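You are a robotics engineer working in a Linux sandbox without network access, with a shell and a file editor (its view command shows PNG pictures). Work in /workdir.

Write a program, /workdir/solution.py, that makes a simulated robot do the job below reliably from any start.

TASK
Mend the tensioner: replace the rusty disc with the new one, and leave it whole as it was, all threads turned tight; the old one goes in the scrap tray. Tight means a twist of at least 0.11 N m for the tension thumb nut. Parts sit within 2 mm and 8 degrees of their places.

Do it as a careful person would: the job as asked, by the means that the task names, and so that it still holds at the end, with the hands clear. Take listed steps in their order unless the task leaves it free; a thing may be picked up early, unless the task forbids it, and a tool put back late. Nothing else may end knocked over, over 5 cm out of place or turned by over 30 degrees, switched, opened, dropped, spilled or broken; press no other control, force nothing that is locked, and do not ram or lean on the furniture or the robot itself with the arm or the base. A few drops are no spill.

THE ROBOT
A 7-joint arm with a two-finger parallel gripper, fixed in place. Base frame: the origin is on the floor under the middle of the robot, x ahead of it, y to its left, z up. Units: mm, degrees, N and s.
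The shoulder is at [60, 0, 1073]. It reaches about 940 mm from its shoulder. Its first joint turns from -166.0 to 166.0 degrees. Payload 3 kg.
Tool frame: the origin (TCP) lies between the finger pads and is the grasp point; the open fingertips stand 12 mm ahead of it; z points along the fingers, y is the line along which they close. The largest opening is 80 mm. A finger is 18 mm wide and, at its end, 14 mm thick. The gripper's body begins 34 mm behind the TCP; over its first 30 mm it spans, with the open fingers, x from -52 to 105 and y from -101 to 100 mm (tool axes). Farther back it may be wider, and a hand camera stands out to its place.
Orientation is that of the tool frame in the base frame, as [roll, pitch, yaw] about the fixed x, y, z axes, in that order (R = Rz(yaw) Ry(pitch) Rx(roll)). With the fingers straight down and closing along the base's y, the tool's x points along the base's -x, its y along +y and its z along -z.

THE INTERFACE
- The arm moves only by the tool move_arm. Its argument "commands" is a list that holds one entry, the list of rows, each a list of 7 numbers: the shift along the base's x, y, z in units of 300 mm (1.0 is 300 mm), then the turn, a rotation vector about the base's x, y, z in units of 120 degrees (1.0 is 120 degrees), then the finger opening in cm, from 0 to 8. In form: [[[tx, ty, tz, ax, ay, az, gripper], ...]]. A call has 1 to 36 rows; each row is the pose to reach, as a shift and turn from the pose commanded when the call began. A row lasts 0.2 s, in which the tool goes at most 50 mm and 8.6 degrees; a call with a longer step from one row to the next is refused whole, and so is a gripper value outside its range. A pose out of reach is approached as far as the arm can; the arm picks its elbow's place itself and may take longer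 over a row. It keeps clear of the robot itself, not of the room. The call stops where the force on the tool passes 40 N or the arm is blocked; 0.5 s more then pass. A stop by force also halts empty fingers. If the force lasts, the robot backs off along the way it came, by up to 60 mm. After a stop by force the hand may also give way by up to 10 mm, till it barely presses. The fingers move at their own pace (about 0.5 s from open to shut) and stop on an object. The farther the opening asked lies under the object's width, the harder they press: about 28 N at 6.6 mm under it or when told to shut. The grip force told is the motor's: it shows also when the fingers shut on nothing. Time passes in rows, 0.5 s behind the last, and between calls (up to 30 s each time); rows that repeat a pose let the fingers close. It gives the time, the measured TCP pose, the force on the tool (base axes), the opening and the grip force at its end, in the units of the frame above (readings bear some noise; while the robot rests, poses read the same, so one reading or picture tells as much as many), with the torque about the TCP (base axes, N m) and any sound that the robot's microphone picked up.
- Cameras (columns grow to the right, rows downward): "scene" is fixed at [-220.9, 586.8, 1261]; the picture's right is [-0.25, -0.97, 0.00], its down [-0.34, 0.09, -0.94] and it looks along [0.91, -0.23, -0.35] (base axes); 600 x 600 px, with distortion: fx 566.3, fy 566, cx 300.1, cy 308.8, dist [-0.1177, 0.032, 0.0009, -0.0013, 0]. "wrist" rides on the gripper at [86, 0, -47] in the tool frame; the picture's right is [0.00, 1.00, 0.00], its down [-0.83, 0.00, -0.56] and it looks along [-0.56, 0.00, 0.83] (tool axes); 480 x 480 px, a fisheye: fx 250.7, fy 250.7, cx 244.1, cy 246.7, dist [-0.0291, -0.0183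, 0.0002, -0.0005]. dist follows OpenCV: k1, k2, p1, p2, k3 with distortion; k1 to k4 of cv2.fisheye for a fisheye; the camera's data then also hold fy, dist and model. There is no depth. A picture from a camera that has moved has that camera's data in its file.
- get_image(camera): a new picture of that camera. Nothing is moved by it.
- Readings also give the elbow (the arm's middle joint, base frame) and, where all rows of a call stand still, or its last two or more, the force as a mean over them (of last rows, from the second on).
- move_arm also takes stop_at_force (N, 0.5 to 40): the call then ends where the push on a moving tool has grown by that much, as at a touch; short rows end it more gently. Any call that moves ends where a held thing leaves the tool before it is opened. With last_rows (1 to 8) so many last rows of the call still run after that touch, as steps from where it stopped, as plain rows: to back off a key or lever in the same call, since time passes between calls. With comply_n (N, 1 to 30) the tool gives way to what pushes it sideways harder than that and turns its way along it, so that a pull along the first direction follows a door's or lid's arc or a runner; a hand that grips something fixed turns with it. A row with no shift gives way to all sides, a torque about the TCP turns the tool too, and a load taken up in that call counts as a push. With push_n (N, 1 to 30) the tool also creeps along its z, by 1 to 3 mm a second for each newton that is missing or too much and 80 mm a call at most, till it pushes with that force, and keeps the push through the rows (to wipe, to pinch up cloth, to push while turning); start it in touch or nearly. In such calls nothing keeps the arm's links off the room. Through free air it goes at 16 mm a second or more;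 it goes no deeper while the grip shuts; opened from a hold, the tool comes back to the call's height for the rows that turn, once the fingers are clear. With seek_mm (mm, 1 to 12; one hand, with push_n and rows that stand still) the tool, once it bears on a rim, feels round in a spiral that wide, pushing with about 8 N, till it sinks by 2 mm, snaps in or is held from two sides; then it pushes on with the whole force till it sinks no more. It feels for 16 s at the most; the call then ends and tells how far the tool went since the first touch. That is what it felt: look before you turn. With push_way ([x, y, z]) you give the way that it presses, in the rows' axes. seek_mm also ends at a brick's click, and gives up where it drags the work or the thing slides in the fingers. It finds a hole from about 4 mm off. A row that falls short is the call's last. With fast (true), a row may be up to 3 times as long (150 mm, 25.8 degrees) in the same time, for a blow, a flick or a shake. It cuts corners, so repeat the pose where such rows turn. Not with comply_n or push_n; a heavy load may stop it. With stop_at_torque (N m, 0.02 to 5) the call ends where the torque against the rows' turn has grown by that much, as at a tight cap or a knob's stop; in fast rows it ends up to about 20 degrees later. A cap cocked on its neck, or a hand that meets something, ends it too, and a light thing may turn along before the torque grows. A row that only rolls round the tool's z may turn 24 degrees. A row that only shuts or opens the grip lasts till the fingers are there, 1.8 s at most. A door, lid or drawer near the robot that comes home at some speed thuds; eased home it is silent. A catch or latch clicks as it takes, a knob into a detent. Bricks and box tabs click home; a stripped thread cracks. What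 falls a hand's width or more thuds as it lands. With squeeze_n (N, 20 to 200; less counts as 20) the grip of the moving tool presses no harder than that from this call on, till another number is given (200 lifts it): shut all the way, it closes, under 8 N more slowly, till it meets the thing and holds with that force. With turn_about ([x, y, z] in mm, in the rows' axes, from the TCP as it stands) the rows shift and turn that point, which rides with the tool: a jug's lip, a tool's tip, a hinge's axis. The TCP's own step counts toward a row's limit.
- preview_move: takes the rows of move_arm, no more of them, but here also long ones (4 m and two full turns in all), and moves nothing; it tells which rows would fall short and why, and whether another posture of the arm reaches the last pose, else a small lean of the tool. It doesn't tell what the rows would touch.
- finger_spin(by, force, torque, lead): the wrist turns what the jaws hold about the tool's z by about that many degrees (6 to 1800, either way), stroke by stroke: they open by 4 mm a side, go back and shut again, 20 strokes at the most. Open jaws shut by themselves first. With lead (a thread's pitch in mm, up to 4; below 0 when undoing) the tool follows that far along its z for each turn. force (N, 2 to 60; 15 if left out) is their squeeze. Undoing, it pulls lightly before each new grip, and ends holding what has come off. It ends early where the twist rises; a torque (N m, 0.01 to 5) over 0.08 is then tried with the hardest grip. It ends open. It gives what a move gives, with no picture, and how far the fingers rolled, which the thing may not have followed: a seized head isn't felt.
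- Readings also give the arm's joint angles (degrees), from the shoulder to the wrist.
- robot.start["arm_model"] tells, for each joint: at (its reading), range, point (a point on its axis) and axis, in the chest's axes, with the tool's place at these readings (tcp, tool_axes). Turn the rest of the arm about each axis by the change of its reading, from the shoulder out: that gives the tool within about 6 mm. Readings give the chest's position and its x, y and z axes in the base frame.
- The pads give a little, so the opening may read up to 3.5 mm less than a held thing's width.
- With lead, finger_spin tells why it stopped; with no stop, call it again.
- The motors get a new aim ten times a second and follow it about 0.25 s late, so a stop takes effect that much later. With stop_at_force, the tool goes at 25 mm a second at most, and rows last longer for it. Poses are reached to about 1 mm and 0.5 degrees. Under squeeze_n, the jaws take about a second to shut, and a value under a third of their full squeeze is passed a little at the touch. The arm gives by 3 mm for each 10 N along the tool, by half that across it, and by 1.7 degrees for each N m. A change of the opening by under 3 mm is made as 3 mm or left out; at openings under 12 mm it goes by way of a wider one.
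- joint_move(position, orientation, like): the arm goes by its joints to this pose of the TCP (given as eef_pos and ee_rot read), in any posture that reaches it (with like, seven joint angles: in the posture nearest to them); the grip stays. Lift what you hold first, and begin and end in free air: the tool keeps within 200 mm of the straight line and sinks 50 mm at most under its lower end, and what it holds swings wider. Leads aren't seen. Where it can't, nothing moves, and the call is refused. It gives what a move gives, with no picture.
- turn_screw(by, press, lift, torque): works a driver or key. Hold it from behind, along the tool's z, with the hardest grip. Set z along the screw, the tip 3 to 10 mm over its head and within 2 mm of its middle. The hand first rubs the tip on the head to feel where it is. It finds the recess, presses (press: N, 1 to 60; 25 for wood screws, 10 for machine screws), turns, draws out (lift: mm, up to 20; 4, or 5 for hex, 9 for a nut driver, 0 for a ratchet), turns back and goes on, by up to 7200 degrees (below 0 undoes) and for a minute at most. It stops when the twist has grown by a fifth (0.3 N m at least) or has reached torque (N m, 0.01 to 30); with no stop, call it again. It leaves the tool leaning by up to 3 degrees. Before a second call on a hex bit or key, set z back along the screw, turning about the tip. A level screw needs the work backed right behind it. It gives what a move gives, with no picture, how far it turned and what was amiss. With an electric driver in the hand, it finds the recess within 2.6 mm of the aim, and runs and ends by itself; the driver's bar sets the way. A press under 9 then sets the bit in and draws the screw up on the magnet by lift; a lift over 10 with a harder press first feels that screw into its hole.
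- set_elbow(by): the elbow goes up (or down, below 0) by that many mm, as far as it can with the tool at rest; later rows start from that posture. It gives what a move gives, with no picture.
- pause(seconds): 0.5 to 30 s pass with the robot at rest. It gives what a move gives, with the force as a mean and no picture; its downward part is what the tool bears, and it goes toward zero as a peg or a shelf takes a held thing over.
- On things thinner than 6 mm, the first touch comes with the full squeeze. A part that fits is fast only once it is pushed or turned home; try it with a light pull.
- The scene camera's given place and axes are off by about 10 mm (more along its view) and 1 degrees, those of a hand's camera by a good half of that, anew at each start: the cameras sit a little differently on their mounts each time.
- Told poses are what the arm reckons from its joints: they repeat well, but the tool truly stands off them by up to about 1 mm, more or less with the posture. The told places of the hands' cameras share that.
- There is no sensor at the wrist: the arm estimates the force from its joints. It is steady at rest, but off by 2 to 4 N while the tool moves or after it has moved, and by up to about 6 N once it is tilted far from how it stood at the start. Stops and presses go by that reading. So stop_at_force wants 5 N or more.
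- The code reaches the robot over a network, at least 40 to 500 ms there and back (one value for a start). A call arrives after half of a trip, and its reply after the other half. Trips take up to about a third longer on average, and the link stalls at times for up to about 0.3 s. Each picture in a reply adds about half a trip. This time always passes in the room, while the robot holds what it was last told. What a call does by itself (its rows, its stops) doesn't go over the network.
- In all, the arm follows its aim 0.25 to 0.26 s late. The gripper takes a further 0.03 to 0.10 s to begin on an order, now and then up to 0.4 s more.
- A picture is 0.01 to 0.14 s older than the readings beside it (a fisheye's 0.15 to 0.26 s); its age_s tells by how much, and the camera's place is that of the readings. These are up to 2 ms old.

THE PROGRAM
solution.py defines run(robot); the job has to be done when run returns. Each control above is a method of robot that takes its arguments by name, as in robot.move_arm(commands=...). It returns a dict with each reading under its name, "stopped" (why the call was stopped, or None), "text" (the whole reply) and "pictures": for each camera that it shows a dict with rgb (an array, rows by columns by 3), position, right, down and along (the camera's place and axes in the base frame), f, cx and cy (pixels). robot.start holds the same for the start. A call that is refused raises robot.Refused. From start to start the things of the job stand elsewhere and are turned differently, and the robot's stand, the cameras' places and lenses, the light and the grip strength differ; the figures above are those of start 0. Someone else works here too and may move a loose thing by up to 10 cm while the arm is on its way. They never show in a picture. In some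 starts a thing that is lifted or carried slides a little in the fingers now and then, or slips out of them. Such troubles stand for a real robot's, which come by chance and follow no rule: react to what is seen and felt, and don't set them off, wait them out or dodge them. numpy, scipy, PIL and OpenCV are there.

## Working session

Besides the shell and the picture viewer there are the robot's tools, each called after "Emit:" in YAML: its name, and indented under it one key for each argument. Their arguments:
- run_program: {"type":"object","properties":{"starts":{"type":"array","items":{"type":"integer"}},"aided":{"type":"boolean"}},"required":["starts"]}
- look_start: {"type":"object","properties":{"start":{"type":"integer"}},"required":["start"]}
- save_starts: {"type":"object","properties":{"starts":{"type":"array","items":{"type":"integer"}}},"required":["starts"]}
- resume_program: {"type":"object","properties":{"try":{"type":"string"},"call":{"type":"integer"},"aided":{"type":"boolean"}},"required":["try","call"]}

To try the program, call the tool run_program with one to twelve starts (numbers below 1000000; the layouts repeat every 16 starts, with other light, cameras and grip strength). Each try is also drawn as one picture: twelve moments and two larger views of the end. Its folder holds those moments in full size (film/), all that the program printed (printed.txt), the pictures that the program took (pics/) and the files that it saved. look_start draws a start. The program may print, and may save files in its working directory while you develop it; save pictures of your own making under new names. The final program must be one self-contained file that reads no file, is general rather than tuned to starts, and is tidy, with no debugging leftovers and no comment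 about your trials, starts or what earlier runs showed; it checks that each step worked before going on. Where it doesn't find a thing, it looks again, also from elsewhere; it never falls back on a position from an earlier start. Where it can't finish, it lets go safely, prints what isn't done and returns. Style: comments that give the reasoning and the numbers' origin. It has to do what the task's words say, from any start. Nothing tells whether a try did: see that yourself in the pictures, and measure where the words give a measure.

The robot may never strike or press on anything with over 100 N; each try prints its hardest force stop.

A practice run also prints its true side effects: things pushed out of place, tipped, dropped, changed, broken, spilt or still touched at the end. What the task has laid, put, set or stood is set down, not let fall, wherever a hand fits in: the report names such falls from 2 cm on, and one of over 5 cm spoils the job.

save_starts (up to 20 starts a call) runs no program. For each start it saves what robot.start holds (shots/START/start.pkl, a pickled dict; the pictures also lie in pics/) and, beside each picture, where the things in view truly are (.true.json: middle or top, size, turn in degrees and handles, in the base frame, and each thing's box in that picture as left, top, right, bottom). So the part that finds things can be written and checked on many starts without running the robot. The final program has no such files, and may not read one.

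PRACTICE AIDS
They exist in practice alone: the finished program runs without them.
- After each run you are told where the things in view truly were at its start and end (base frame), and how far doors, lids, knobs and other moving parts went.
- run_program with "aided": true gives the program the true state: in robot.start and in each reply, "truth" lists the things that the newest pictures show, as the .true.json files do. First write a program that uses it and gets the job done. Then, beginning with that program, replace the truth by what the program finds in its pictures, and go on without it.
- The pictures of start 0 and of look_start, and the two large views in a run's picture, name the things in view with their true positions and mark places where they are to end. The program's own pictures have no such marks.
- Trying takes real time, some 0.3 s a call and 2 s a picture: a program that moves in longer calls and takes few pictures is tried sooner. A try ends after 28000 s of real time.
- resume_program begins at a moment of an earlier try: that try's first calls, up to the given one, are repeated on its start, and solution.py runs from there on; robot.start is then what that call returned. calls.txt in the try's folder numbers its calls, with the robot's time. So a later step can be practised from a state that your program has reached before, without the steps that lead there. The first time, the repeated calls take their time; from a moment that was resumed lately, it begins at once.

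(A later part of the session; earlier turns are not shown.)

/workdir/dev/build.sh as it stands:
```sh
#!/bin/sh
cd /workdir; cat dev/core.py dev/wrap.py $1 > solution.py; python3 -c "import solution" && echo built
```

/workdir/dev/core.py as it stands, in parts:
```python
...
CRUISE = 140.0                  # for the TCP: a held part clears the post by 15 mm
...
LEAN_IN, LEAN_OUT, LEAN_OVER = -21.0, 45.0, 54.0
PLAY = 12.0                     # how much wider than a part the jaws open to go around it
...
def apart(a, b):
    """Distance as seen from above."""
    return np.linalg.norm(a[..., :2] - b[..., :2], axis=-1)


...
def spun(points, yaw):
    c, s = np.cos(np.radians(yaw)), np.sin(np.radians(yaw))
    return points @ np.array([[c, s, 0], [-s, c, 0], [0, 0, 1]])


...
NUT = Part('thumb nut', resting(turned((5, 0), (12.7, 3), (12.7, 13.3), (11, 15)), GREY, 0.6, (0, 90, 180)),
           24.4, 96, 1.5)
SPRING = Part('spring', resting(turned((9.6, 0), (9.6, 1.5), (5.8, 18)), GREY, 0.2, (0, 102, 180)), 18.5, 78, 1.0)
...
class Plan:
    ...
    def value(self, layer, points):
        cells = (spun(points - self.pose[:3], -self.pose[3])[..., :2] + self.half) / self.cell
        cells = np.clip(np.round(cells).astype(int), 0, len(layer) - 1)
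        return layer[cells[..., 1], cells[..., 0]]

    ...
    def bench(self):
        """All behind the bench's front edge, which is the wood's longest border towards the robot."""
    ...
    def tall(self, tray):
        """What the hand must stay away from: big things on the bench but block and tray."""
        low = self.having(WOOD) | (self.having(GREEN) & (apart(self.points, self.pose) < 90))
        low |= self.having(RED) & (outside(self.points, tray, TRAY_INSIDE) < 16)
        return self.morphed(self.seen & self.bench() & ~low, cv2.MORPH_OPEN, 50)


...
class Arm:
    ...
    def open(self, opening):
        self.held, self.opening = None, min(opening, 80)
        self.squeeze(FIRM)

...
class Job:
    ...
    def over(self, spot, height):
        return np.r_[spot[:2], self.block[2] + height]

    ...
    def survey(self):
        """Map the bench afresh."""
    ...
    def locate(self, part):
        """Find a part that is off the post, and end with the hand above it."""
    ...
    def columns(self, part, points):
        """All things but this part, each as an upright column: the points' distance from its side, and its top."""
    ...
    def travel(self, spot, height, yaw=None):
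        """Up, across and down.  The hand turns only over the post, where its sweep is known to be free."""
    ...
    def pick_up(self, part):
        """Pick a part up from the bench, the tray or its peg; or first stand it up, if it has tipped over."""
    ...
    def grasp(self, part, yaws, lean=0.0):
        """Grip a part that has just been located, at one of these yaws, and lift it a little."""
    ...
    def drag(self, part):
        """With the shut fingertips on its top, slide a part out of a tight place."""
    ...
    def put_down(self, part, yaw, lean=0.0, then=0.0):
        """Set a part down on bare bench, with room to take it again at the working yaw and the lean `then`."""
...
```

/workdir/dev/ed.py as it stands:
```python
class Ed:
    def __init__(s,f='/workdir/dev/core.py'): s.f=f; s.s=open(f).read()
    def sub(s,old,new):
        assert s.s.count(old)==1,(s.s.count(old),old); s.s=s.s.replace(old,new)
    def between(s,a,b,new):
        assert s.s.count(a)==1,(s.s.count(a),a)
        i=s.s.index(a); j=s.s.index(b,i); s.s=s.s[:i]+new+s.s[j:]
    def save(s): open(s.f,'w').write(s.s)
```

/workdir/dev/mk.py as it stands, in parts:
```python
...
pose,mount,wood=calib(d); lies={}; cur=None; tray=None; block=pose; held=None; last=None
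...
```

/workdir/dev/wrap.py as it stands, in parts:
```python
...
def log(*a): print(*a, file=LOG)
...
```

View /workdir/view/a.png

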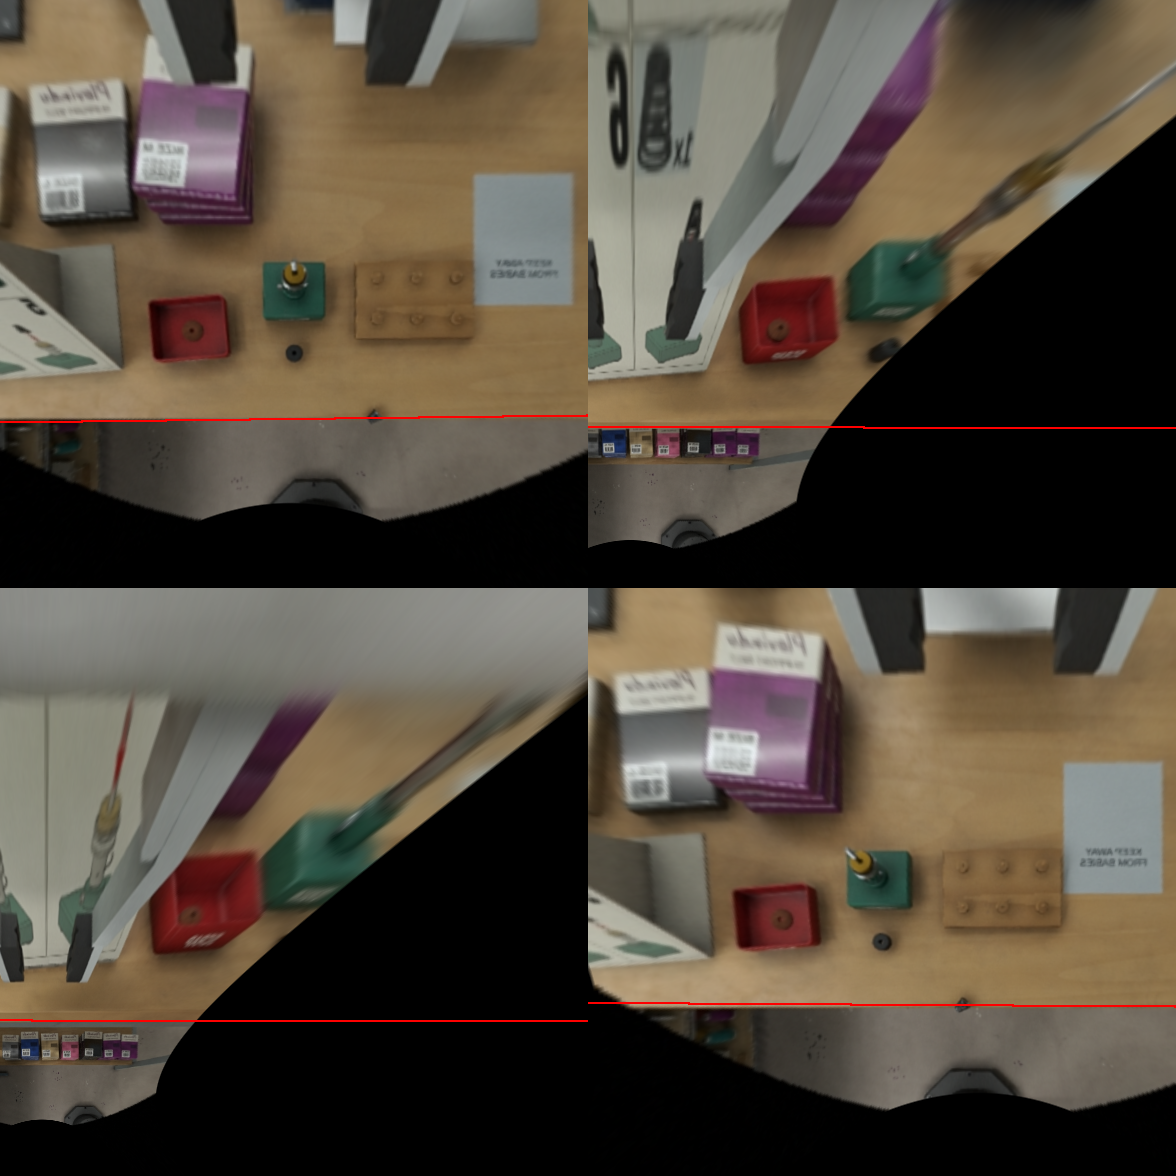

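```bash
cd /workdir; export OMP_NUM_THREADS=1; python - <<'E'
import sys; sys.path.insert(0,'dev')
from ed import Ed
e=Ed()
e.sub("self.plan = self.to_clutter = self.to_tall = None","self.plan = self.to_clutter = self.to_tall = self.to_edge = None")
e.sub('''                self.to_tall = self.plan.gaps(self.plan.tall(tray))
''','''                self.to_tall = self.plan.gaps(self.plan.tall(tray))
                self.to_edge = self.plan.gaps(~self.plan.bench())
''')
e.sub('''                     if min(apart(pose, other) for other in taken) > 20]
''','''                     if min(apart(pose, other) for other in taken) > 20 and self.plan.value(self.to_edge, pose) > 8]
''')
e.sub('''        gaps = np.min([side for side, top in self.columns(part, np.linspace(foot, ends, 6))
                       if top > foot[2] - self.block[2] + 2], 0)
''','''        ways = np.linspace(foot, ends, 6)
        gaps = np.min([side for side, top in self.columns(part, ways) if top > foot[2] - self.block[2] + 2]
                      + [self.plan.value(self.to_edge, ways)], 0)
''')
e.save()
E
cat > dev/x_tip.py <<'E'

def restore(job, part):
    for k in range(5):
        try:
            job.pick_up(part)
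            if job.arm.held: return True
        except Cramped: job.drag(part)
        except Slipped: log('SLIP'); job.lies[part] = job.over(job.arm.position, 0)
def trial(job):
    a = job.arm; job.survey()
    for part in SPRING, NUT:
        job.pick_up(part)
        for k in range(5 if part is SPRING else 3):
            log('CASE', part.name)
            try:
                job.put_down(part, job.yaw, then=LEAN_IN); a.open(part.width + PLAY); job.locate(part)
                job.grasp(part, [job.yaw], LEAN_IN); job.put_down(part, job.yaw + 150 - 15 * k, LEAN_OVER)
            except Slipped: log('SLIP'); job.lies[part] = job.over(job.arm.position, 0)
            log('CASE restore')
            if not restore(job, part): break
        if a.held: job.put_down(part, job.yaw)
    job.travel(job.block, CRUISE)
E
python dev/mk.py runs/019_start40 142 dev/x_tip.py
```

```text
[505.9, 648.1, 820.7, 135.2] [566.7, 526.7, 820.7, 133.4] {'NEW': [391.8, 706.7, 840.7], 'NUT': [442.9, 585.0, 820.7], 'SPRING': [385.3, 612.6, 820.7], 'WASHER': [449.5, 521.5, 820.7], 'DISC': [329.9, 655.7, 820.7]}
```

Emit:
resume_program:
  try: "019_start40"
  call: 142
  aided: true

```text
start 40: the program crashed; ended at 491 s after 62 calls; force stops 0; side effects: none; picture: runs/041_start40/film.png
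truly, at the start (base frame, mm): disc middle [391.0, 705.0, 842.0], turned -45.0 degrees; disc middle [506.0, 647.0, 889.0], turned -45.0 degrees; release washer middle [506.0, 647.0, 895.0], turned -45.0 degrees; beehive spring middle [506.0, 647.0, 907.0], turned -45.0 degrees; tension thumb nut middle [506.0, 647.0, 923.0], turned -45.0 degrees; rusty disc middle [506.0, 647.0, 884.0], turned -45.0 degrees; scrap tray top [566.0, 525.0, 824.0], turned -47.0 degrees; scrap tray middle [566.0, 525.0, 832.0], turned -47.0 degrees; tensioner leaflet middle [821.0, 295.0, 953.0], turned -47.0 degrees
truly, at the end (base frame, mm): disc middle [391.0, 705.0, 842.0], turned -45.0 degrees; disc middle [329.0, 654.0, 822.0], turned -45.0 degrees; release washer middle [449.0, 520.0, 823.0], turned -44.0 degrees; beehive spring middle [367.0, 543.0, 828.0], turned 105.0 degrees; tension thumb nut middle [442.0, 583.0, 827.0], turned -44.0 degrees; rusty disc middle [506.0, 647.0, 884.0], turned -45.0 degrees; scrap tray top [566.0, 525.0, 824.0], turned -47.0 degrees; tensioner block middle [505.0, 647.0, 874.0], turned -45.0 degrees; scrap tray middle [566.0, 525.0, 832.0], turned -47.0 degrees; pegboard middle [371.0, 767.0, 833.0], turned -45.0 degrees
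Traceback (most recent call last):
  File "solution.py", line 1276, in run
    try: real_run(Spy(robot))
         ~~~~~~~~^^^^^^^^^^^^
  File "solution.py", line 1293, in real_run
    def real_run(robot): trial(restored(robot))
                         ~~~~~^^^^^^^^^^^^^^^^^
  File "solution.py", line 1313, in trial
    if not restore(job, part): break
           ~~~~~~~^^^^^^^^^^^
  File "solution.py", line 1298, in restore
    job.pick_up(part)
    ~~~~~~~~~~~^^^^^^
  File "solution.py", line 1252, in g
    v = f(*a, **k)
  File "solution.py", line 936, in pick_up
    found = self.locate(part)
  File "solution.py", line 1252, in g
    v = f(*a, **k)
  File "solution.py", line 766, in locate
    for spot in chain(last, self.sightings(part)):
                ~~~~~^^^^^^^^^^^^^^^^^^^^^^^^^^^^
  File "solution.py", line 755, in sightings
    if min(apart(pose, other) for other in taken) > 20 and self.plan.value(self.to_edge, pose) > 8]
                                                           ~~~~~~~~~~~~~~~^^^^^^^^^^^^^^^^^^^^
  File "solution.py", line 323, in value
    cells = (spun(points - self.pose[:3], -self.pose[3])[..., :2] + self.half) / self.cell
                  ~~~~~~~^~~~~~~~~~~~~~~
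ValueError: operands could not be broadcast together with shapes (4,) (3,)
```

```bash
cd /workdir; export OMP_NUM_THREADS=1; python - <<'E'
import sys; sys.path.insert(0,'dev')
from ed import Ed
e=Ed()
e.sub("cells = (spun(points - self.pose[:3], -self.pose[3])","cells = (spun(points[..., :3] - self.pose[:3], -self.pose[3])")
e.save()
E
python dev/mk.py runs/019_start40 142 dev/x_tip.py >/dev/null
```

```text
(no output)
```

Emit:
resume_program:
  try: "019_start40"
  call: 142
  aided: true

```text
start 40: the program ran to its end; ended at 2114 s after 967 calls; force stops 0; side effects: none; picture: runs/042_start40/film.png
truly, at the start (base frame, mm): disc middle [391.0, 705.0, 842.0], turned -45.0 degrees; disc middle [506.0, 647.0, 889.0], turned -45.0 degrees; release washer middle [506.0, 647.0, 895.0], turned -45.0 degrees; beehive spring middle [506.0, 647.0, 907.0], turned -45.0 degrees; tension thumb nut middle [506.0, 647.0, 923.0], turned -45.0 degrees; rusty disc middle [506.0, 647.0, 884.0], turned -45.0 degrees; scrap tray top [566.0, 525.0, 824.0], turned -47.0 degrees; scrap tray middle [566.0, 525.0, 832.0], turned -47.0 degrees; tensioner leaflet middle [821.0, 295.0, 953.0], turned -47.0 degrees
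truly, at the end (base frame, mm): disc middle [391.0, 705.0, 842.0], turned -45.0 degrees; disc middle [329.0, 654.0, 822.0], turned -45.0 degrees; release washer middle [449.0, 520.0, 823.0], turned -44.0 degrees; beehive spring middle [386.0, 612.0, 829.0], turned 59.0 degrees; tension thumb nut middle [400.0, 556.0, 827.0], turned -111.0 degrees; rusty disc middle [506.0, 647.0, 884.0], turned -45.0 degrees; scrap tray top [566.0, 525.0, 824.0], turned -47.0 degrees; tensioner block middle [505.0, 647.0, 874.0], turned -45.0 degrees; scrap tray middle [566.0, 525.0, 832.0], turned -47.0 degrees; pegboard middle [371.0, 767.0, 833.0], turned -45.0 degrees; belt pack middle [742.0, 700.0, 875.0], turned -39.0 degrees; belt pack middle [742.0, 700.0, 853.0], turned -42.0 degrees; belt pack middle [742.0, 700.0, 831.0], turned -45.0 degrees; polythene tube middle [318.0, 955.0, 820.0], its own corners [[194.0, 937.0, 820.0], [301.0, 831.0, 820.0], [442.0, 972.0, 820.0], [336.0, 1078.0, 820.0]], 100% lying open; belt pack middle [870.0, 573.0, 831.0], turned -49.0 degrees
```

```bash
cd /workdir; grep -n "CASE\|SLIP\|T spring\|T nut\|> grasp\|> put_down\|< locate\|> drag" runs/042_start40/log.txt | cut -c1-120 | awk -F: '{print $2}' | uniq | head -130
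```

```text
      T spring [385. 612. 829.] yaw -45.0 tilt 0
      T nut [442. 583. 827.] yaw -44.0 tilt 0
  < locate [385.4 613.  820.7] tilt 0 head 0 match 0.89
> grasp spring [135.2 150.2 165.2 180.2 195.2 210.2 225.2 240.2 255.2 270.2 285.2 300.2 315.2 330.2 345.2 360.2 375.2
CASE spring
> put_down spring 225.20
      T spring [485. 471. 829.] yaw -45.0 tilt 0
  < locate [485.7 472.3 820.7] tilt 0 head 0 match 0.94
> grasp spring (225.20) -21.00
> put_down spring 375.20 54.00
      T spring [455. 473. 828.] yaw 173.0 tilt 101
CASE restore
  < locate [453.2 475.4 820.7] tilt 102 head 352 match 0.93
> grasp spring (165.20 345.20)
> put_down spring 390.20
      T spring [484. 469. 828.] yaw 34.0 tilt 101
  < locate [486.7 472.3 820.7] tilt 102 head 212 match 0.82
> grasp spring (210.20) -21.00
> put_down spring 375.20 45.00
      T spring [483. 469. 829.] yaw 8.0 tilt 0
  < locate [483.8 470.3 820.7] tilt 0 head 0 match 0.75
> grasp spring [135.2 150.2 165.2 180.2 195.2 210.2 225.2 240.2 255.2 270.2 285.2 300.2 315.2 330.2 345.2 360.2 375.
CASE spring
> put_down spring 225.20
      T spring [485. 471. 829.] yaw 7.0 tilt 0
  < locate [485.3 472.8 820.7] tilt 0 head 0 match 0.75
> grasp spring (225.20) -21.00
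> put_down spring 360.20 54.00
      T spring [484. 471. 828.] yaw 162.0 tilt 101
CASE restore
  < locate [485.5 475.1 820.7] tilt 102 head 250 match 0.88
> grasp spring (255.20) -21.00
> put_down spring 375.20 45.00
      T spring [487. 472. 829.] yaw -80.0 tilt 0
  < locate [487.5 473.7 820.7] tilt 0 head 0 match 0.90
> grasp spring [135.2 150.2 165.2 180.2 195.2 210.2 225.2 240.2 255.2 270.2 285.2 300.2 315.2 330.2 345.2 360.2 375.
CASE spring
> put_down spring 225.20
      T spring [485. 471. 829.] yaw -80.0 tilt 0
  < locate [485.2 472.3 820.7] tilt 0 head 0 match 0.97
> grasp spring (225.20) -21.00
> put_down spring 345.20 54.00
      T spring [483. 470. 828.] yaw 9.0 tilt 101
CASE restore
  < locate [485.  468.8 820.7] tilt 102 head 100 match 0.94
> grasp spring (285.20)
> put_down spring 390.20
      T spring [482. 471. 828.] yaw 117.0 tilt 101
  < locate [485.4 473.4 820.7] tilt 102 head 204 match 0.81
> grasp spring (210.20) -21.00
> put_down spring 375.20 45.00
      T spring [478. 469. 829.] yaw -68.0 tilt 0
  < locate [479.  470.5 820.7] tilt 0 head 0 match 0.90
> grasp spring [135.2 150.2 165.2 180.2 195.2 210.2 225.2 240.2 255.2 270.2 285.2 300.2 315.2 330.2 345.2 360.2 375.
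CASE spring
> put_down spring 225.20
      T spring [485. 471. 829.] yaw -68.0 tilt 0
  < locate [485.1 472.1 820.7] tilt 0 head 0 match 0.92
> grasp spring (225.20) -21.00
> put_down spring 330.20 54.00
      T spring [371. 595. 828.] yaw -149.0 tilt 101
CASE restore
  < locate [370.6 599.1 820.7] tilt 102 head 295 match 0.65
> grasp spring (300.20)
> put_down spring 225.20
      T spring [482. 470. 828.] yaw 135.0 tilt 101
> drag spring
      T spring [487. 466. 831.] yaw 92.0 tilt 84
      T spring [486. 462. 828.] yaw -144.0 tilt 101
  < locate [488.6 465.4 820.7] tilt 102 head 212 match 0.81
> grasp spring (210.20) -21.00
> put_down spring 375.20 45.00
      T spring [375. 604. 829.] yaw -154.0 tilt 0
  < locate [374.3 604.8 820.7] tilt 0 head 0 match 0.89
> grasp spring [135.2 150.2 165.2 180.2 195.2 210.2 225.2 240.2 255.2 270.2 285.2 300.2 315.2 330.2 345.2 360.2 375.
CASE spring
> put_down spring 225.20
      T spring [386. 612. 829.] yaw -154.0 tilt 0
  < locate [386.2 613.6 820.7] tilt 0 head 0 match 0.90
> grasp spring (225.20) -21.00
> put_down spring 315.20 54.00
      T spring [377. 579. 828.] yaw 92.0 tilt 101
CASE restore
  < locate [378.1 577.9 820.7] tilt 102 head 93 match 0.94
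> grasp spring (270.20)
> put_down spring 390.20
      T spring [378. 604. 828.] yaw -146.0 tilt 101
  < locate [380.3 607.9 820.7] tilt 102 head 213 match 0.81
> grasp spring (210.20) -21.00
      T spring [332. 617. 829.] yaw -73.0 tilt 101
      T spring [308. 623. 828.] yaw -56.0 tilt 101
> drag spring
      T spring [321. 613. 828.] yaw -29.0 tilt 101
  < locate [322.9 616.5 820.7] tilt 102 head 229 match 0.78
> grasp spring (225.20) -21.00
> put_down spring 375.20 45.00
      T spring [377. 603. 829.] yaw 59.0 tilt 0
  < locate [377.  603.9 820.7] tilt 0 head 0 match 0.81
> grasp spring [135.2 150.2 165.2 180.2 195.2 210.2 225.2 240.2 255.2 270.2 285.2 300.2 315.2 330.2 345.2 360.2 375
> put_down spring 225.20
      T spring [386. 612. 829.] yaw 59.0 tilt 0
  < locate [442.8 584.9 820.7] tilt 0 head 0 match 1.00
> grasp thumb nut [135.2 150.2 165.2 180.2 195.2 210.2 225.2 240.2 255.2 270.2 285.2 300.2 315.2 330.2 345.2 360.2 
CASE thumb nut
> put_down thumb nut 225.20
      T nut [398. 558. 827.] yaw -44.0 tilt 0
SLIP
CASE restore
  < locate [398.1 559.6 820.7] tilt 0 head 0 match 0.97
> grasp thumb nut [135.2 150.2 165.2 180.2 195.2 210.2 225.2 240.2 255.2 270.2 285.2 300.2 315.2 330.2 345.2 360.2 
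CASE thumb nut
> put_down thumb nut 225.20
      T nut [400. 555. 827.] yaw -44.0 tilt 0
  < locate [400.5 556.6 820.7] tilt 0 head 0 match 0.99
> grasp thumb nut (225.20) -21.00
> put_down thumb nut 360.20 54.00
      T nut [489. 474. 833.] yaw 89.0 tilt 90
      T nut [489. 476. 832.] yaw 89.0 tilt 90
CASE restore
  < locate [492.  477.5 820.7] tilt 90 head 180 match 1.00
> grasp thumb nut (180.20) -21.00
> put_down thumb nut 375.20 45.00
      T nut [479. 468. 827.] yaw -71.0 tilt 0
  < locate [479.1 469.5 820.7] tilt 0 head 0 match 1.00
> grasp thumb nut [135.2 150.2 165.2 180.2 195.2 210.2 225.2 240.2 255.2 270.2 285.2 300.2 315.2 330.2 345.2 360.2 
CASE thumb nut
> put_down thumb nut 225.20
      T nut [400. 555. 827.] yaw -71.0 tilt 0
  < locate [400.2 557.  820.7] tilt 0 head 0 match 0.97
> grasp thumb nut (225.20) -21.00
```

```bash
cd /workdir; L=runs/042_start40/log.txt; n=$(grep -n "T spring \[332" $L | cut -d: -f1); sed -n "$((n-8)),$((n+14))p" $L | cut -c1-200; echo; for n in $(grep -n "^SLIP" $L | cut -d: -f1); do sed -n "$((n-7)),$((n+3))p" $L | cut -c1-230; done; echo; grep -n "inhand spring" $L | cut -c1-100
```

```text
  < inspect [380.3 607.9 820.7] tilt 102 head 213 match 0.81
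  < locate [380.3 607.9 820.7] tilt 102 head 213 match 0.81
> stand_up spring [380.3 607.9 820.7] tilt 102 head 213 match 0.81
> grasp spring (210.20) -21.00
    #610 t=1480.1 move_a 8  p=[506.5, 648.4, 960.8] r=[179.9, 0.0, -134.8] ez=1175 w=30.7 F=[-0.3, -0.3, 1.9] Tz=-0.03  
    #611 t=1481.2 move_a 3  p=[506.1, 648.5, 960.8] r=[179.9, -0.1, -149.8] ez=1176 w=30.7 F=[-1.1, -0.2, 0.2] Tz=-0.08  
    #612 t=1482.8 move_a 5  p=[379.8, 607.6, 961.2] r=[-180.0, 0.1, -149.8] ez=1291 w=30.7 F=[1.0, 1.4, 0.0] Tz=0.06  
    #613 t=1483.9 move_a 3  p=[380.1, 608.2, 900.9] r=[-179.8, 21.0, -149.8] ez=1299 w=30.7 F=[-0.1, 0.1, 0.4] Tz=0.03  
      T spring [332. 617. 829.] yaw -73.0 tilt 101
    #614 t=1486.5 move_a 10 {'stop_at_force': 7.0} p=[380.6, 607.7, 855.6] r=[-179.8, 20.9, -149.8] ez=1278 w=30.7 F=[-0.3, 2.2, 0.9] Tz=0.05  
      T spring [308. 623. 828.] yaw -56.0 tilt 101
    #615 t=1489.5 move_a 13 {'stop_at_force': 7.0} p=[379.8, 608.1, 835.2] r=[-179.8, 20.8, -149.8] ez=1268 w=30.7 F=[0.7, 1.7, 1.3] Tz=0.11  stopped in row 12: the force on the tool changed by as muc
    #616 t=1490.5 move_a 2  p=[379.7, 608.1, 835.2] r=[179.7, 21.2, -149.9] ez=1268 w=30.7 F=[0.6, 2.4, 1.6] Tz=0.09  
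    #617 t=1491.8 move_a 3 {'squeeze_n': 60.0} p=[379.7, 608.1, 835.2] r=[179.7, 21.2, -149.9] ez=1268 w=12.7 F=[0.3, 2.4, 1.6] Tz=0.08  
    #618 t=1493.2 move_a 3 {'squeeze_n': 60.0} p=[379.7, 608.1, 835.2] r=[179.7, 21.2, -149.9] ez=1268 w=30.7 F=[0.7, 2.4, 1.5] Tz=0.09  
  < close_on False
  < grasp False
> pick_up spring
    #619 t=1494.5 move_a 4  p=[379.8, 607.3, 886.1] r=[179.9, 0.3, -149.6] ez=1265 w=30.7 F=[1.0, 0.8, 0.2] Tz=0.17  
    #620 t=1495.7 move_a 3 {'squeeze_n': 60.0} p=[379.8, 607.5, 886.3] r=[179.9, 0.5, -149.6] ez=1265 w=30.7 F=[1.0, 0.8, 0.3] Tz=0.17  
> locate spring
> inspect spring [380.3 607.9 820.7]
  < viewing_yaw 285.20

> put_down thumb nut 225.20
  < free_spot [400.3 556.5 820.7]
    #782 t=1786.1 move_a 15  p=[400.0, 556.4, 910.6] r=[180.0, 0.3, -134.7] ez=1293 w=24.2 F=[-0.1, 1.2, 0.9] Tz=-0.02  
    #784 picture 115
> set_down thumb nut [400.3 556.5 820.7]
    #785 t=1788.8 move_a 4  p=[400.1, 556.7, 861.1] r=[180.0, 0.3, -134.7] ez=1272 w=17.1 F=[0.0, 0.4, 0.4] Tz=0.13  stopped in row 4: the held thing left the tool; the commanded pose is now the measured one
      T nut [398. 558. 827.] yaw -44.0 tilt 0
SLIP
CASE restore
> pick_up thumb nut
    #786 t=1789.7 move_a 2  p=[400.2, 556.5, 886.0] r=[180.0, 0.3, -134.7] ez=1283 w=17.1 F=[0.7, 0.8, 0.2] Tz=-0.03  

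39:      T inhand spring [-0.1 -1.3 -3.8  0. ]
75:      T inhand spring [-0.7 -1.2 -6.2  0. ]
82:      T inhand spring [-2.2 -3.2 -5.1 21. ]
85:      T inhand spring [ 2.9  0.  -5.4 21. ]
89:      T inhand spring [ 5.8  1.5 -0.2 75. ]
137:      T inhand spring [  2.4  -0.3  -4.8 100. ]
145:      T inhand spring [ -0.9   1.9  -5.  101. ]
147:      T inhand spring [ -1.8  -2.4  -4.5 101. ]
185:      T inhand spring [ -2.7  -2.9  -7.3 101. ]
192:      T inhand spring [-5.2 -3.9 -4.8 80. ]
194:      T inhand spring [-4.8 -4.6 -6.8 81. ]
196:      T inhand spring [ 6.3  1.4 -6.7 81. ]
200:      T inhand spring [ 8.4  2.5 -0.1 36. ]
229:      T inhand spring [-0.5 -1.6 -3.6  1. ]
265:      T inhand spring [-0.4 -1.2 -6.4  0. ]
272:      T inhand spring [-2.2 -2.  -5.2 21. ]
275:      T inhand spring [ 2.5 -0.6 -5.8 21. ]
279:      T inhand spring [ 6.2  0.  -0.8 75. ]
327:      T inhand spring [ -1.2  -4.1  -7.3 101. ]
334:      T inhand spring [-2.3 -6.9 -6.7 81. ]
337:      T inhand spring [ 6.6  1.1 -8.6 83. ]
341:      T inhand spring [10.2  1.9 -0.8 38. ]
371:      T inhand spring [-0.7 -1.6 -3.5  0. ]
407:      T inhand spring [ 1.1 -0.2 -6.4  1. ]
414:      T inhand spring [-0.4 -1.1 -6.  21. ]
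417:      T inhand spring [ 1.6 -1.3 -6.  21. ]
421:      T inhand spring [ 5.9 -1.4 -2.1 75. ]
457:      T inhand spring [  0.2   2.4  -5.  101. ]
465:      T inhand spring [ -2.9  -2.   -4.  101. ]
502:      T inhand spring [ -3.8  -2.6  -7.4 101. ]
509:      T inhand spring [-5.7 -3.8 -4.9 81. ]
512:      T inhand spring [ 6.6  0.3 -4.9 81. ]
516:      T inhand spring [ 7.8  1.2  1.1 36. ]
546:      T inhand spring [-1.3 -1.7 -3.7  0. ]
582:      T inhand spring [-0.4 -1.1 -6.3  0. ]
589:      T inhand spring [-1.9 -2.3 -5.8 21. ]
592:      T inhand spring [ 2.7 -1.8 -5.7 21. ]
596:      T inhand spring [ 5.9 -3.4 -0.3 75. ]
650:      T inhand spring [  1.2  -4.6  -4.9 101. ]
658:      T inhand spring [ -3.5  -2.7  -5.2 101. ]
792:      T inhand spring [ -3.4  -4.1  -7.1 101. ]
799:      T inhand spring [-4.8 -4.1 -4.5 80. ]
801:      T inhand spring [-2.8 -3.9 -4.7 82. ]
803:      T inhand spring [ 4.4  1.9 -4.9 82. ]
807:      T inhand spring [ 7.3  2.2  0.  37. ]
838:      T inhand spring [-0.4 -0.9 -3.9  0. ]
873:      T inhand spring [ 0.4 -0.5 -6.2  1. ]
880:      T inhand spring [-1.5 -2.1 -5.5 21. ]
883:      T inhand spring [ 1.2 -1.9 -5.7 21. ]
887:      T inhand spring [ 4.7 -5.  -0.7 75. ]
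922:      T inhand spring [ -0.2   1.3  -4.6 101. ]
930:      T inhand spring [ -1.2  -2.4  -4.6 101. ]
1110:      T inhand spring [ -2.1  -3.5  -7.1 101. ]
1117:      T inhand spring [-3.9 -4.9 -4.9 80. ]
1120:      T inhand spring [ 5.7  1.9 -4.7 80. ]
1124:      T inhand spring [ 7.6  2.5  0.8 35. ]
1153:      T inhand spring [-0.4 -0.8 -4.   0. ]
```

```bash
cd /workdir; for s in 48 59; do L=runs/039_start$s/log.txt; n=$(grep -n "T board" $L | sed -n 2p | cut -d: -f1); echo == $s; grep -n "T board" $L | head -5; sed -n "$((n-16)),$((n+3))p" $L | cut -c1-175; done; L=runs/039_start50/log.txt; grep -n "40 N\|passed" $L | head -3 | cut -c1-250
```

```text
== 48
12:      T board [407. 732. 833.] yaw -45.0 tilt 0
591:      T board [388. 733. 833.] yaw -46.0 tilt 0
    #344 t=851.0 move_a 11  p=[234.9, 721.3, 1154.6] r=[-179.9, 0.0, -134.5] ez=1237 w=41.6 F=[-2.3, -1.7, 2.0] Tz=-0.03  
    #346 picture 62
    #347 t=854.8 move_a 2  p=[235.1, 721.3, 1154.6] r=[-179.9, 0.0, -134.5] ez=1237 w=41.6 F=[-2.3, -1.7, 2.1] Tz=-0.03  
    #348 t=857.5 move_a 9  p=[467.2, 585.1, 1154.7] r=[-180.0, -0.1, -134.5] ez=1296 w=41.6 F=[-1.9, -0.4, 0.7] Tz=0.06  
    #350 picture 63
    #351 t=863.0 move_a 11  p=[541.9, 611.9, 960.0] r=[-179.9, -0.1, -134.5] ez=1201 w=41.6 F=[-0.6, -1.0, 2.6] Tz=0.11  
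> drag new disc
    #352 t=865.0 move_a 3 {'squeeze_n': 60.0} p=[541.9, 612.0, 960.4] r=[-179.9, 0.0, -134.5] ez=1201 w=0.0 F=[-0.5, -1.0, 2.6] Tz=0.11  
    #353 t=866.9 move_a 5  p=[542.7, 611.7, 960.1] r=[179.9, 0.0, -164.6] ez=1203 w=0.0 F=[0.1, -2.9, 0.2] Tz=-0.17  
    #354 t=868.7 move_a 4  p=[467.4, 661.7, 960.6] r=[179.9, 0.1, -164.5] ez=1207 w=0.0 F=[0.0, -1.9, 1.5] Tz=-0.05  
    #355 t=873.6 move_a 20 {'stop_at_force': 7.0} p=[467.5, 661.7, 862.2] r=[179.9, 0.0, -164.6] ez=1174 w=0.0 F=[-0.5, -0.1, 1.1] Tz=0.14  
    #356 t=876.9 move_a 19 {'stop_at_force': 7.0} p=[467.8, 662.1, 848.5] r=[179.9, 0.0, -164.6] ez=1167 w=0.0 F=[-0.5, -0.3, 1.8] Tz=0.19  stopped in row 12: the force on the
      T new [473. 658. 829.] yaw -45.0 tilt 153
    #357 t=878.7 move_a 10 {'stop_at_force': 7.0} p=[468.1, 661.7, 848.1] r=[179.9, 0.1, -164.6] ez=1167 w=0.0 F=[-0.6, -0.8, 1.9] Tz=0.19  stopped in row 4: the force on the 
    #358 t=883.1 move_a 18 {'push_n': 5} p=[427.8, 661.8, 844.1] r=[179.9, 0.1, -164.5] ez=1194 w=0.0 F=[1.6, 0.2, 4.9] Tz=0.12  
      T new [471. 655. 822.] yaw -44.0 tilt 180
      T board [388. 733. 833.] yaw -46.0 tilt 0
> survey
    #359 t=886.1 move_a 10  p=[420.7, 648.7, 1153.5] r=[179.8, 0.1, -164.6] ez=1243 w=0.0 F=[-0.9, -2.3, 0.7] Tz=0.1  
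    #360 t=888.2 move_a 5  p=[499.8, 568.5, 1153.1] r=[-179.9, -0.2, -134.7] ez=1288 w=0.0 F=[-0.1, -0.2, 1.1] Tz=-0.03  
== 59
12:      T board [336. 732. 833.] yaw -45.0 tilt 0
551:      T board [327. 738. 833.] yaw -46.0 tilt 0
633:      T board [328. 749. 833.] yaw -45.0 tilt 0
  < viewing_yaw 180.32
    #308 t=719.7 move_a 2  p=[470.6, 611.8, 960.5] r=[180.0, 0.0, -134.7] ez=1259 w=41.6 F=[-0.1, 0.8, -0.6] Tz=-0.09  
    #309 t=722.0 move_a 7  p=[470.1, 611.5, 1155.4] r=[180.0, 0.1, -134.7] ez=1257 w=41.6 F=[0.1, 0.7, -1.1] Tz=-0.09  
    #310 t=723.5 move_a 4  p=[378.6, 593.9, 1155.6] r=[-179.9, 0.1, -134.7] ez=1335 w=41.6 F=[0.5, 1.3, -0.1] Tz=-0.22  
    #312 picture 55
    #313 t=728.4 move_a 11  p=[469.7, 612.3, 960.4] r=[-179.9, 0.0, -134.7] ez=1259 w=41.6 F=[0.0, 0.3, 0.6] Tz=-0.13  
> drag new disc
    #314 t=730.2 move_a 3 {'squeeze_n': 60.0} p=[469.6, 612.2, 960.3] r=[180.0, 0.0, -134.7] ez=1259 w=0.0 F=[0.0, 0.3, 0.6] Tz=-0.12  
    #315 t=731.5 move_a 3  p=[470.1, 612.1, 960.5] r=[180.0, 0.0, -149.7] ez=1260 w=0.0 F=[0.3, 2.1, -0.7] Tz=-0.17  
    #316 t=733.0 move_a 4  p=[385.7, 654.2, 959.8] r=[180.0, 0.1, -149.5] ez=1265 w=0.0 F=[0.0, 0.8, -0.1] Tz=-0.06  
    #317 t=737.8 move_a 20 {'stop_at_force': 7.0} p=[385.4, 655.2, 862.6] r=[180.0, 0.0, -149.5] ez=1230 w=0.0 F=[-0.4, 0.9, 0.8] Tz=-0.04  
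    #318 t=741.1 move_a 19 {'stop_at_force': 7.0} p=[386.6, 655.1, 849.3] r=[180.0, 0.0, -149.5] ez=1223 w=0.0 F=[-0.4, 1.3, 0.3] Tz=-0.17  stopped in row 13: the force on the
      T new [391. 649. 830.] yaw -45.0 tilt 151
    #319 t=742.9 move_a 11 {'stop_at_force': 7.0} p=[385.6, 655.4, 849.2] r=[180.0, 0.0, -149.5] ez=1223 w=0.0 F=[-0.7, 1.1, 0.5] Tz=-0.09  stopped in row 5: the force on the 
    #320 t=746.2 move_a 13 {'push_n': 5} p=[368.7, 671.9, 849.4] r=[-179.9, 0.1, -149.6] ez=1215 w=0.0 F=[1.8, -1.0, 5.6] Tz=-0.13  
      T new [382. 655. 834.] yaw -46.0 tilt 180
      T board [327. 738. 833.] yaw -46.0 tilt 0
> survey
    #321 t=748.9 move_a 10  p=[367.9, 672.3, 1153.7] r=[-180.0, 0.1, -149.5] ez=1250 w=0.0 F=[-0.7, -0.5, -0.3] Tz=-0.09  
      T new [382. 654. 829.] yaw -46.0 tilt 153
378:    #201 t=562.5 move_a 3  p=[435.6, 504.6, 897.9] r=[179.8, 0.0, -134.6] ez=1317 w=22.5 F=[-0.2, -0.8, 0.1] Tz=-0.09  stopped in row 1: the force on the tool passed its limit at 40 N (the readings are from af
```

```bash
cd /workdir; L=runs/039_start50/log.txt; sed -n "358,392p" $L | cut -c1-200
```

```text
  < locate [321.7 563.1 839.3] tilt 0 head 0 match 1.00
> grasp new disc [135.4 150.4 165.4 180.4 195.4 210.4 225.4 240.4 255.4 270.4 285.4 300.4 315.4 330.4 345.4 360.4 375.4 390.4]
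    #190 t=539.4 move_a 7 {'stop_at_force': 7.0} p=[322.2, 563.2, 871.3] r=[180.0, -0.1, -134.5] ez=1309 w=41.4 F=[1.0, 0.6, -0.9] Tz=0.11  
    #191 t=542.8 move_a 13 {'stop_at_force': 7.0} p=[321.9, 562.6, 845.6] r=[180.0, -0.1, -134.5] ez=1298 w=41.4 F=[0.9, 0.4, -1.3] Tz=0.02  
    #192 t=544.4 move_a 3 {'squeeze_n': 60.0} p=[321.9, 562.6, 845.7] r=[180.0, -0.1, -134.5] ez=1298 w=29.4 F=[0.7, 0.5, -1.3] Tz=0.02  
      T inhand new [ -0.9   0.4  -2.7 179. ]
  < close_on True
    #193 t=546.2 move_a 5  p=[321.5, 562.7, 865.8] r=[180.0, -0.1, -134.6] ez=1307 w=29.4 F=[-0.1, -0.5, -3.1] Tz=-0.09  
  < grasp True
> thread_on new disc
> hover_over_post
    #194 t=549.9 move_a 14  p=[436.5, 504.3, 959.6] r=[180.0, -0.2, -134.6] ez=1336 w=29.4 F=[-0.9, 0.7, -1.1] Tz=0.0  
    #196 picture 38
  < fit ([435.8 504.4 819.3 135. ] [0. 0. 0. 0. 0. 0.] 0.92)
  < refit [435.8 504.4 819.3 135. ]
    #197 t=553.0 move_a 2  p=[436.3, 504.5, 959.6] r=[180.0, -0.1, -134.6] ez=1336 w=29.4 F=[-0.9, 0.7, -1.1] Tz=0.0  
    #198 t=554.1 move_a 2  p=[435.8, 504.5, 940.9] r=[179.8, 0.1, -134.6] ez=1332 w=29.4 F=[-0.1, -0.4, -2.0] Tz=-0.11  
      DROP new disc near [-0.   0.  79.5]
    #199 t=560.2 move_a 26  p=[435.4, 504.7, 897.3] r=[179.8, 0.0, -134.6] ez=1317 w=36.6 F=[0.5, 0.3, 0.0] Tz=-0.05  
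      T new [435. 506. 884.] yaw -45.0 tilt 180
    #201 t=562.5 move_a 3  p=[435.6, 504.6, 897.9] r=[179.8, 0.0, -134.6] ez=1317 w=22.5 F=[-0.2, -0.8, 0.1] Tz=-0.09  stopped in row 1: the force on the tool passed its limit at 40 N (the readings ar
> hover_over_post
    #202 t=564.3 move_a 5  p=[435.4, 504.5, 958.3] r=[179.8, 0.0, -134.6] ez=1337 w=22.5 F=[-0.1, -0.7, -2.9] Tz=-0.12  
    #204 picture 39
  < fit ([435.7 504.3 819.3 134.9] [0. 0. 0. 0. 0. 0.] 0.80)
  < refit [435.7 504.3 819.3 134.9]
> leave_on_post new disc
    #205 t=568.1 move_a 3 {'squeeze_n': 60.0} p=[435.4, 504.5, 958.3] r=[179.8, 0.0, -134.6] ez=1337 w=44.6 F=[-0.3, -0.8, -2.9] Tz=-0.12  
    #206 t=569.4 move_a 2  p=[435.4, 504.2, 962.5] r=[179.8, 0.0, -134.6] ez=1338 w=44.6 F=[1.6, -0.6, -1.7] Tz=-0.16  
    #207 t=577.4 move_a 36 {'stop_at_force': 7.0} p=[435.6, 504.4, 893.6] r=[179.8, 0.0, -134.6] ez=1315 w=44.6 F=[0.1, -1.2, -0.9] Tz=-0.03  
    #208 t=579.0 move_a 3 {'squeeze_n': 60.0} p=[435.5, 504.5, 893.2] r=[-179.9, 0.1, -134.6] ez=1315 w=29.4 F=[1.5, -0.4, 0.0] Tz=-0.08  
      T inhand new [ -0.5   0.5  -7.2 180. ]
  < close_on True
    #209 t=580.6 move_a 3 {'squeeze_n': 60.0} p=[435.5, 504.5, 893.2] r=[-179.9, 0.1, -134.6] ez=1315 w=44.4 F=[1.8, -0.7, 0.0] Tz=-0.08  
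      T new [435. 505. 884.] yaw -45.0 tilt 180
```

```bash
cd /workdir; export OMP_NUM_THREADS=1; python - <<'E'
import sys; sys.path.insert(0,'dev')
from ed import Ed
e=Ed()
e.sub('''        end = ends[np.argmax(gaps[-1] + 3 * gaps.min(0))]
''','''        # Past all things if it can be, and out onto bare bench.
        end = ends[np.argmax(np.minimum(gaps[-1], 30) + 3 * gaps.min(0) + self.plan.value(self.to_clutter, ends))]
''')
e.save()
E
awk 'length>120{print FILENAME": "FNR}' dev/core.py; python -m pyflakes dev/core.py 2>&1 | head; sh dev/build.sh; cp dev/core.py dev/core_043.py
```

```text
python3.13: No module named pyflakes
built
```

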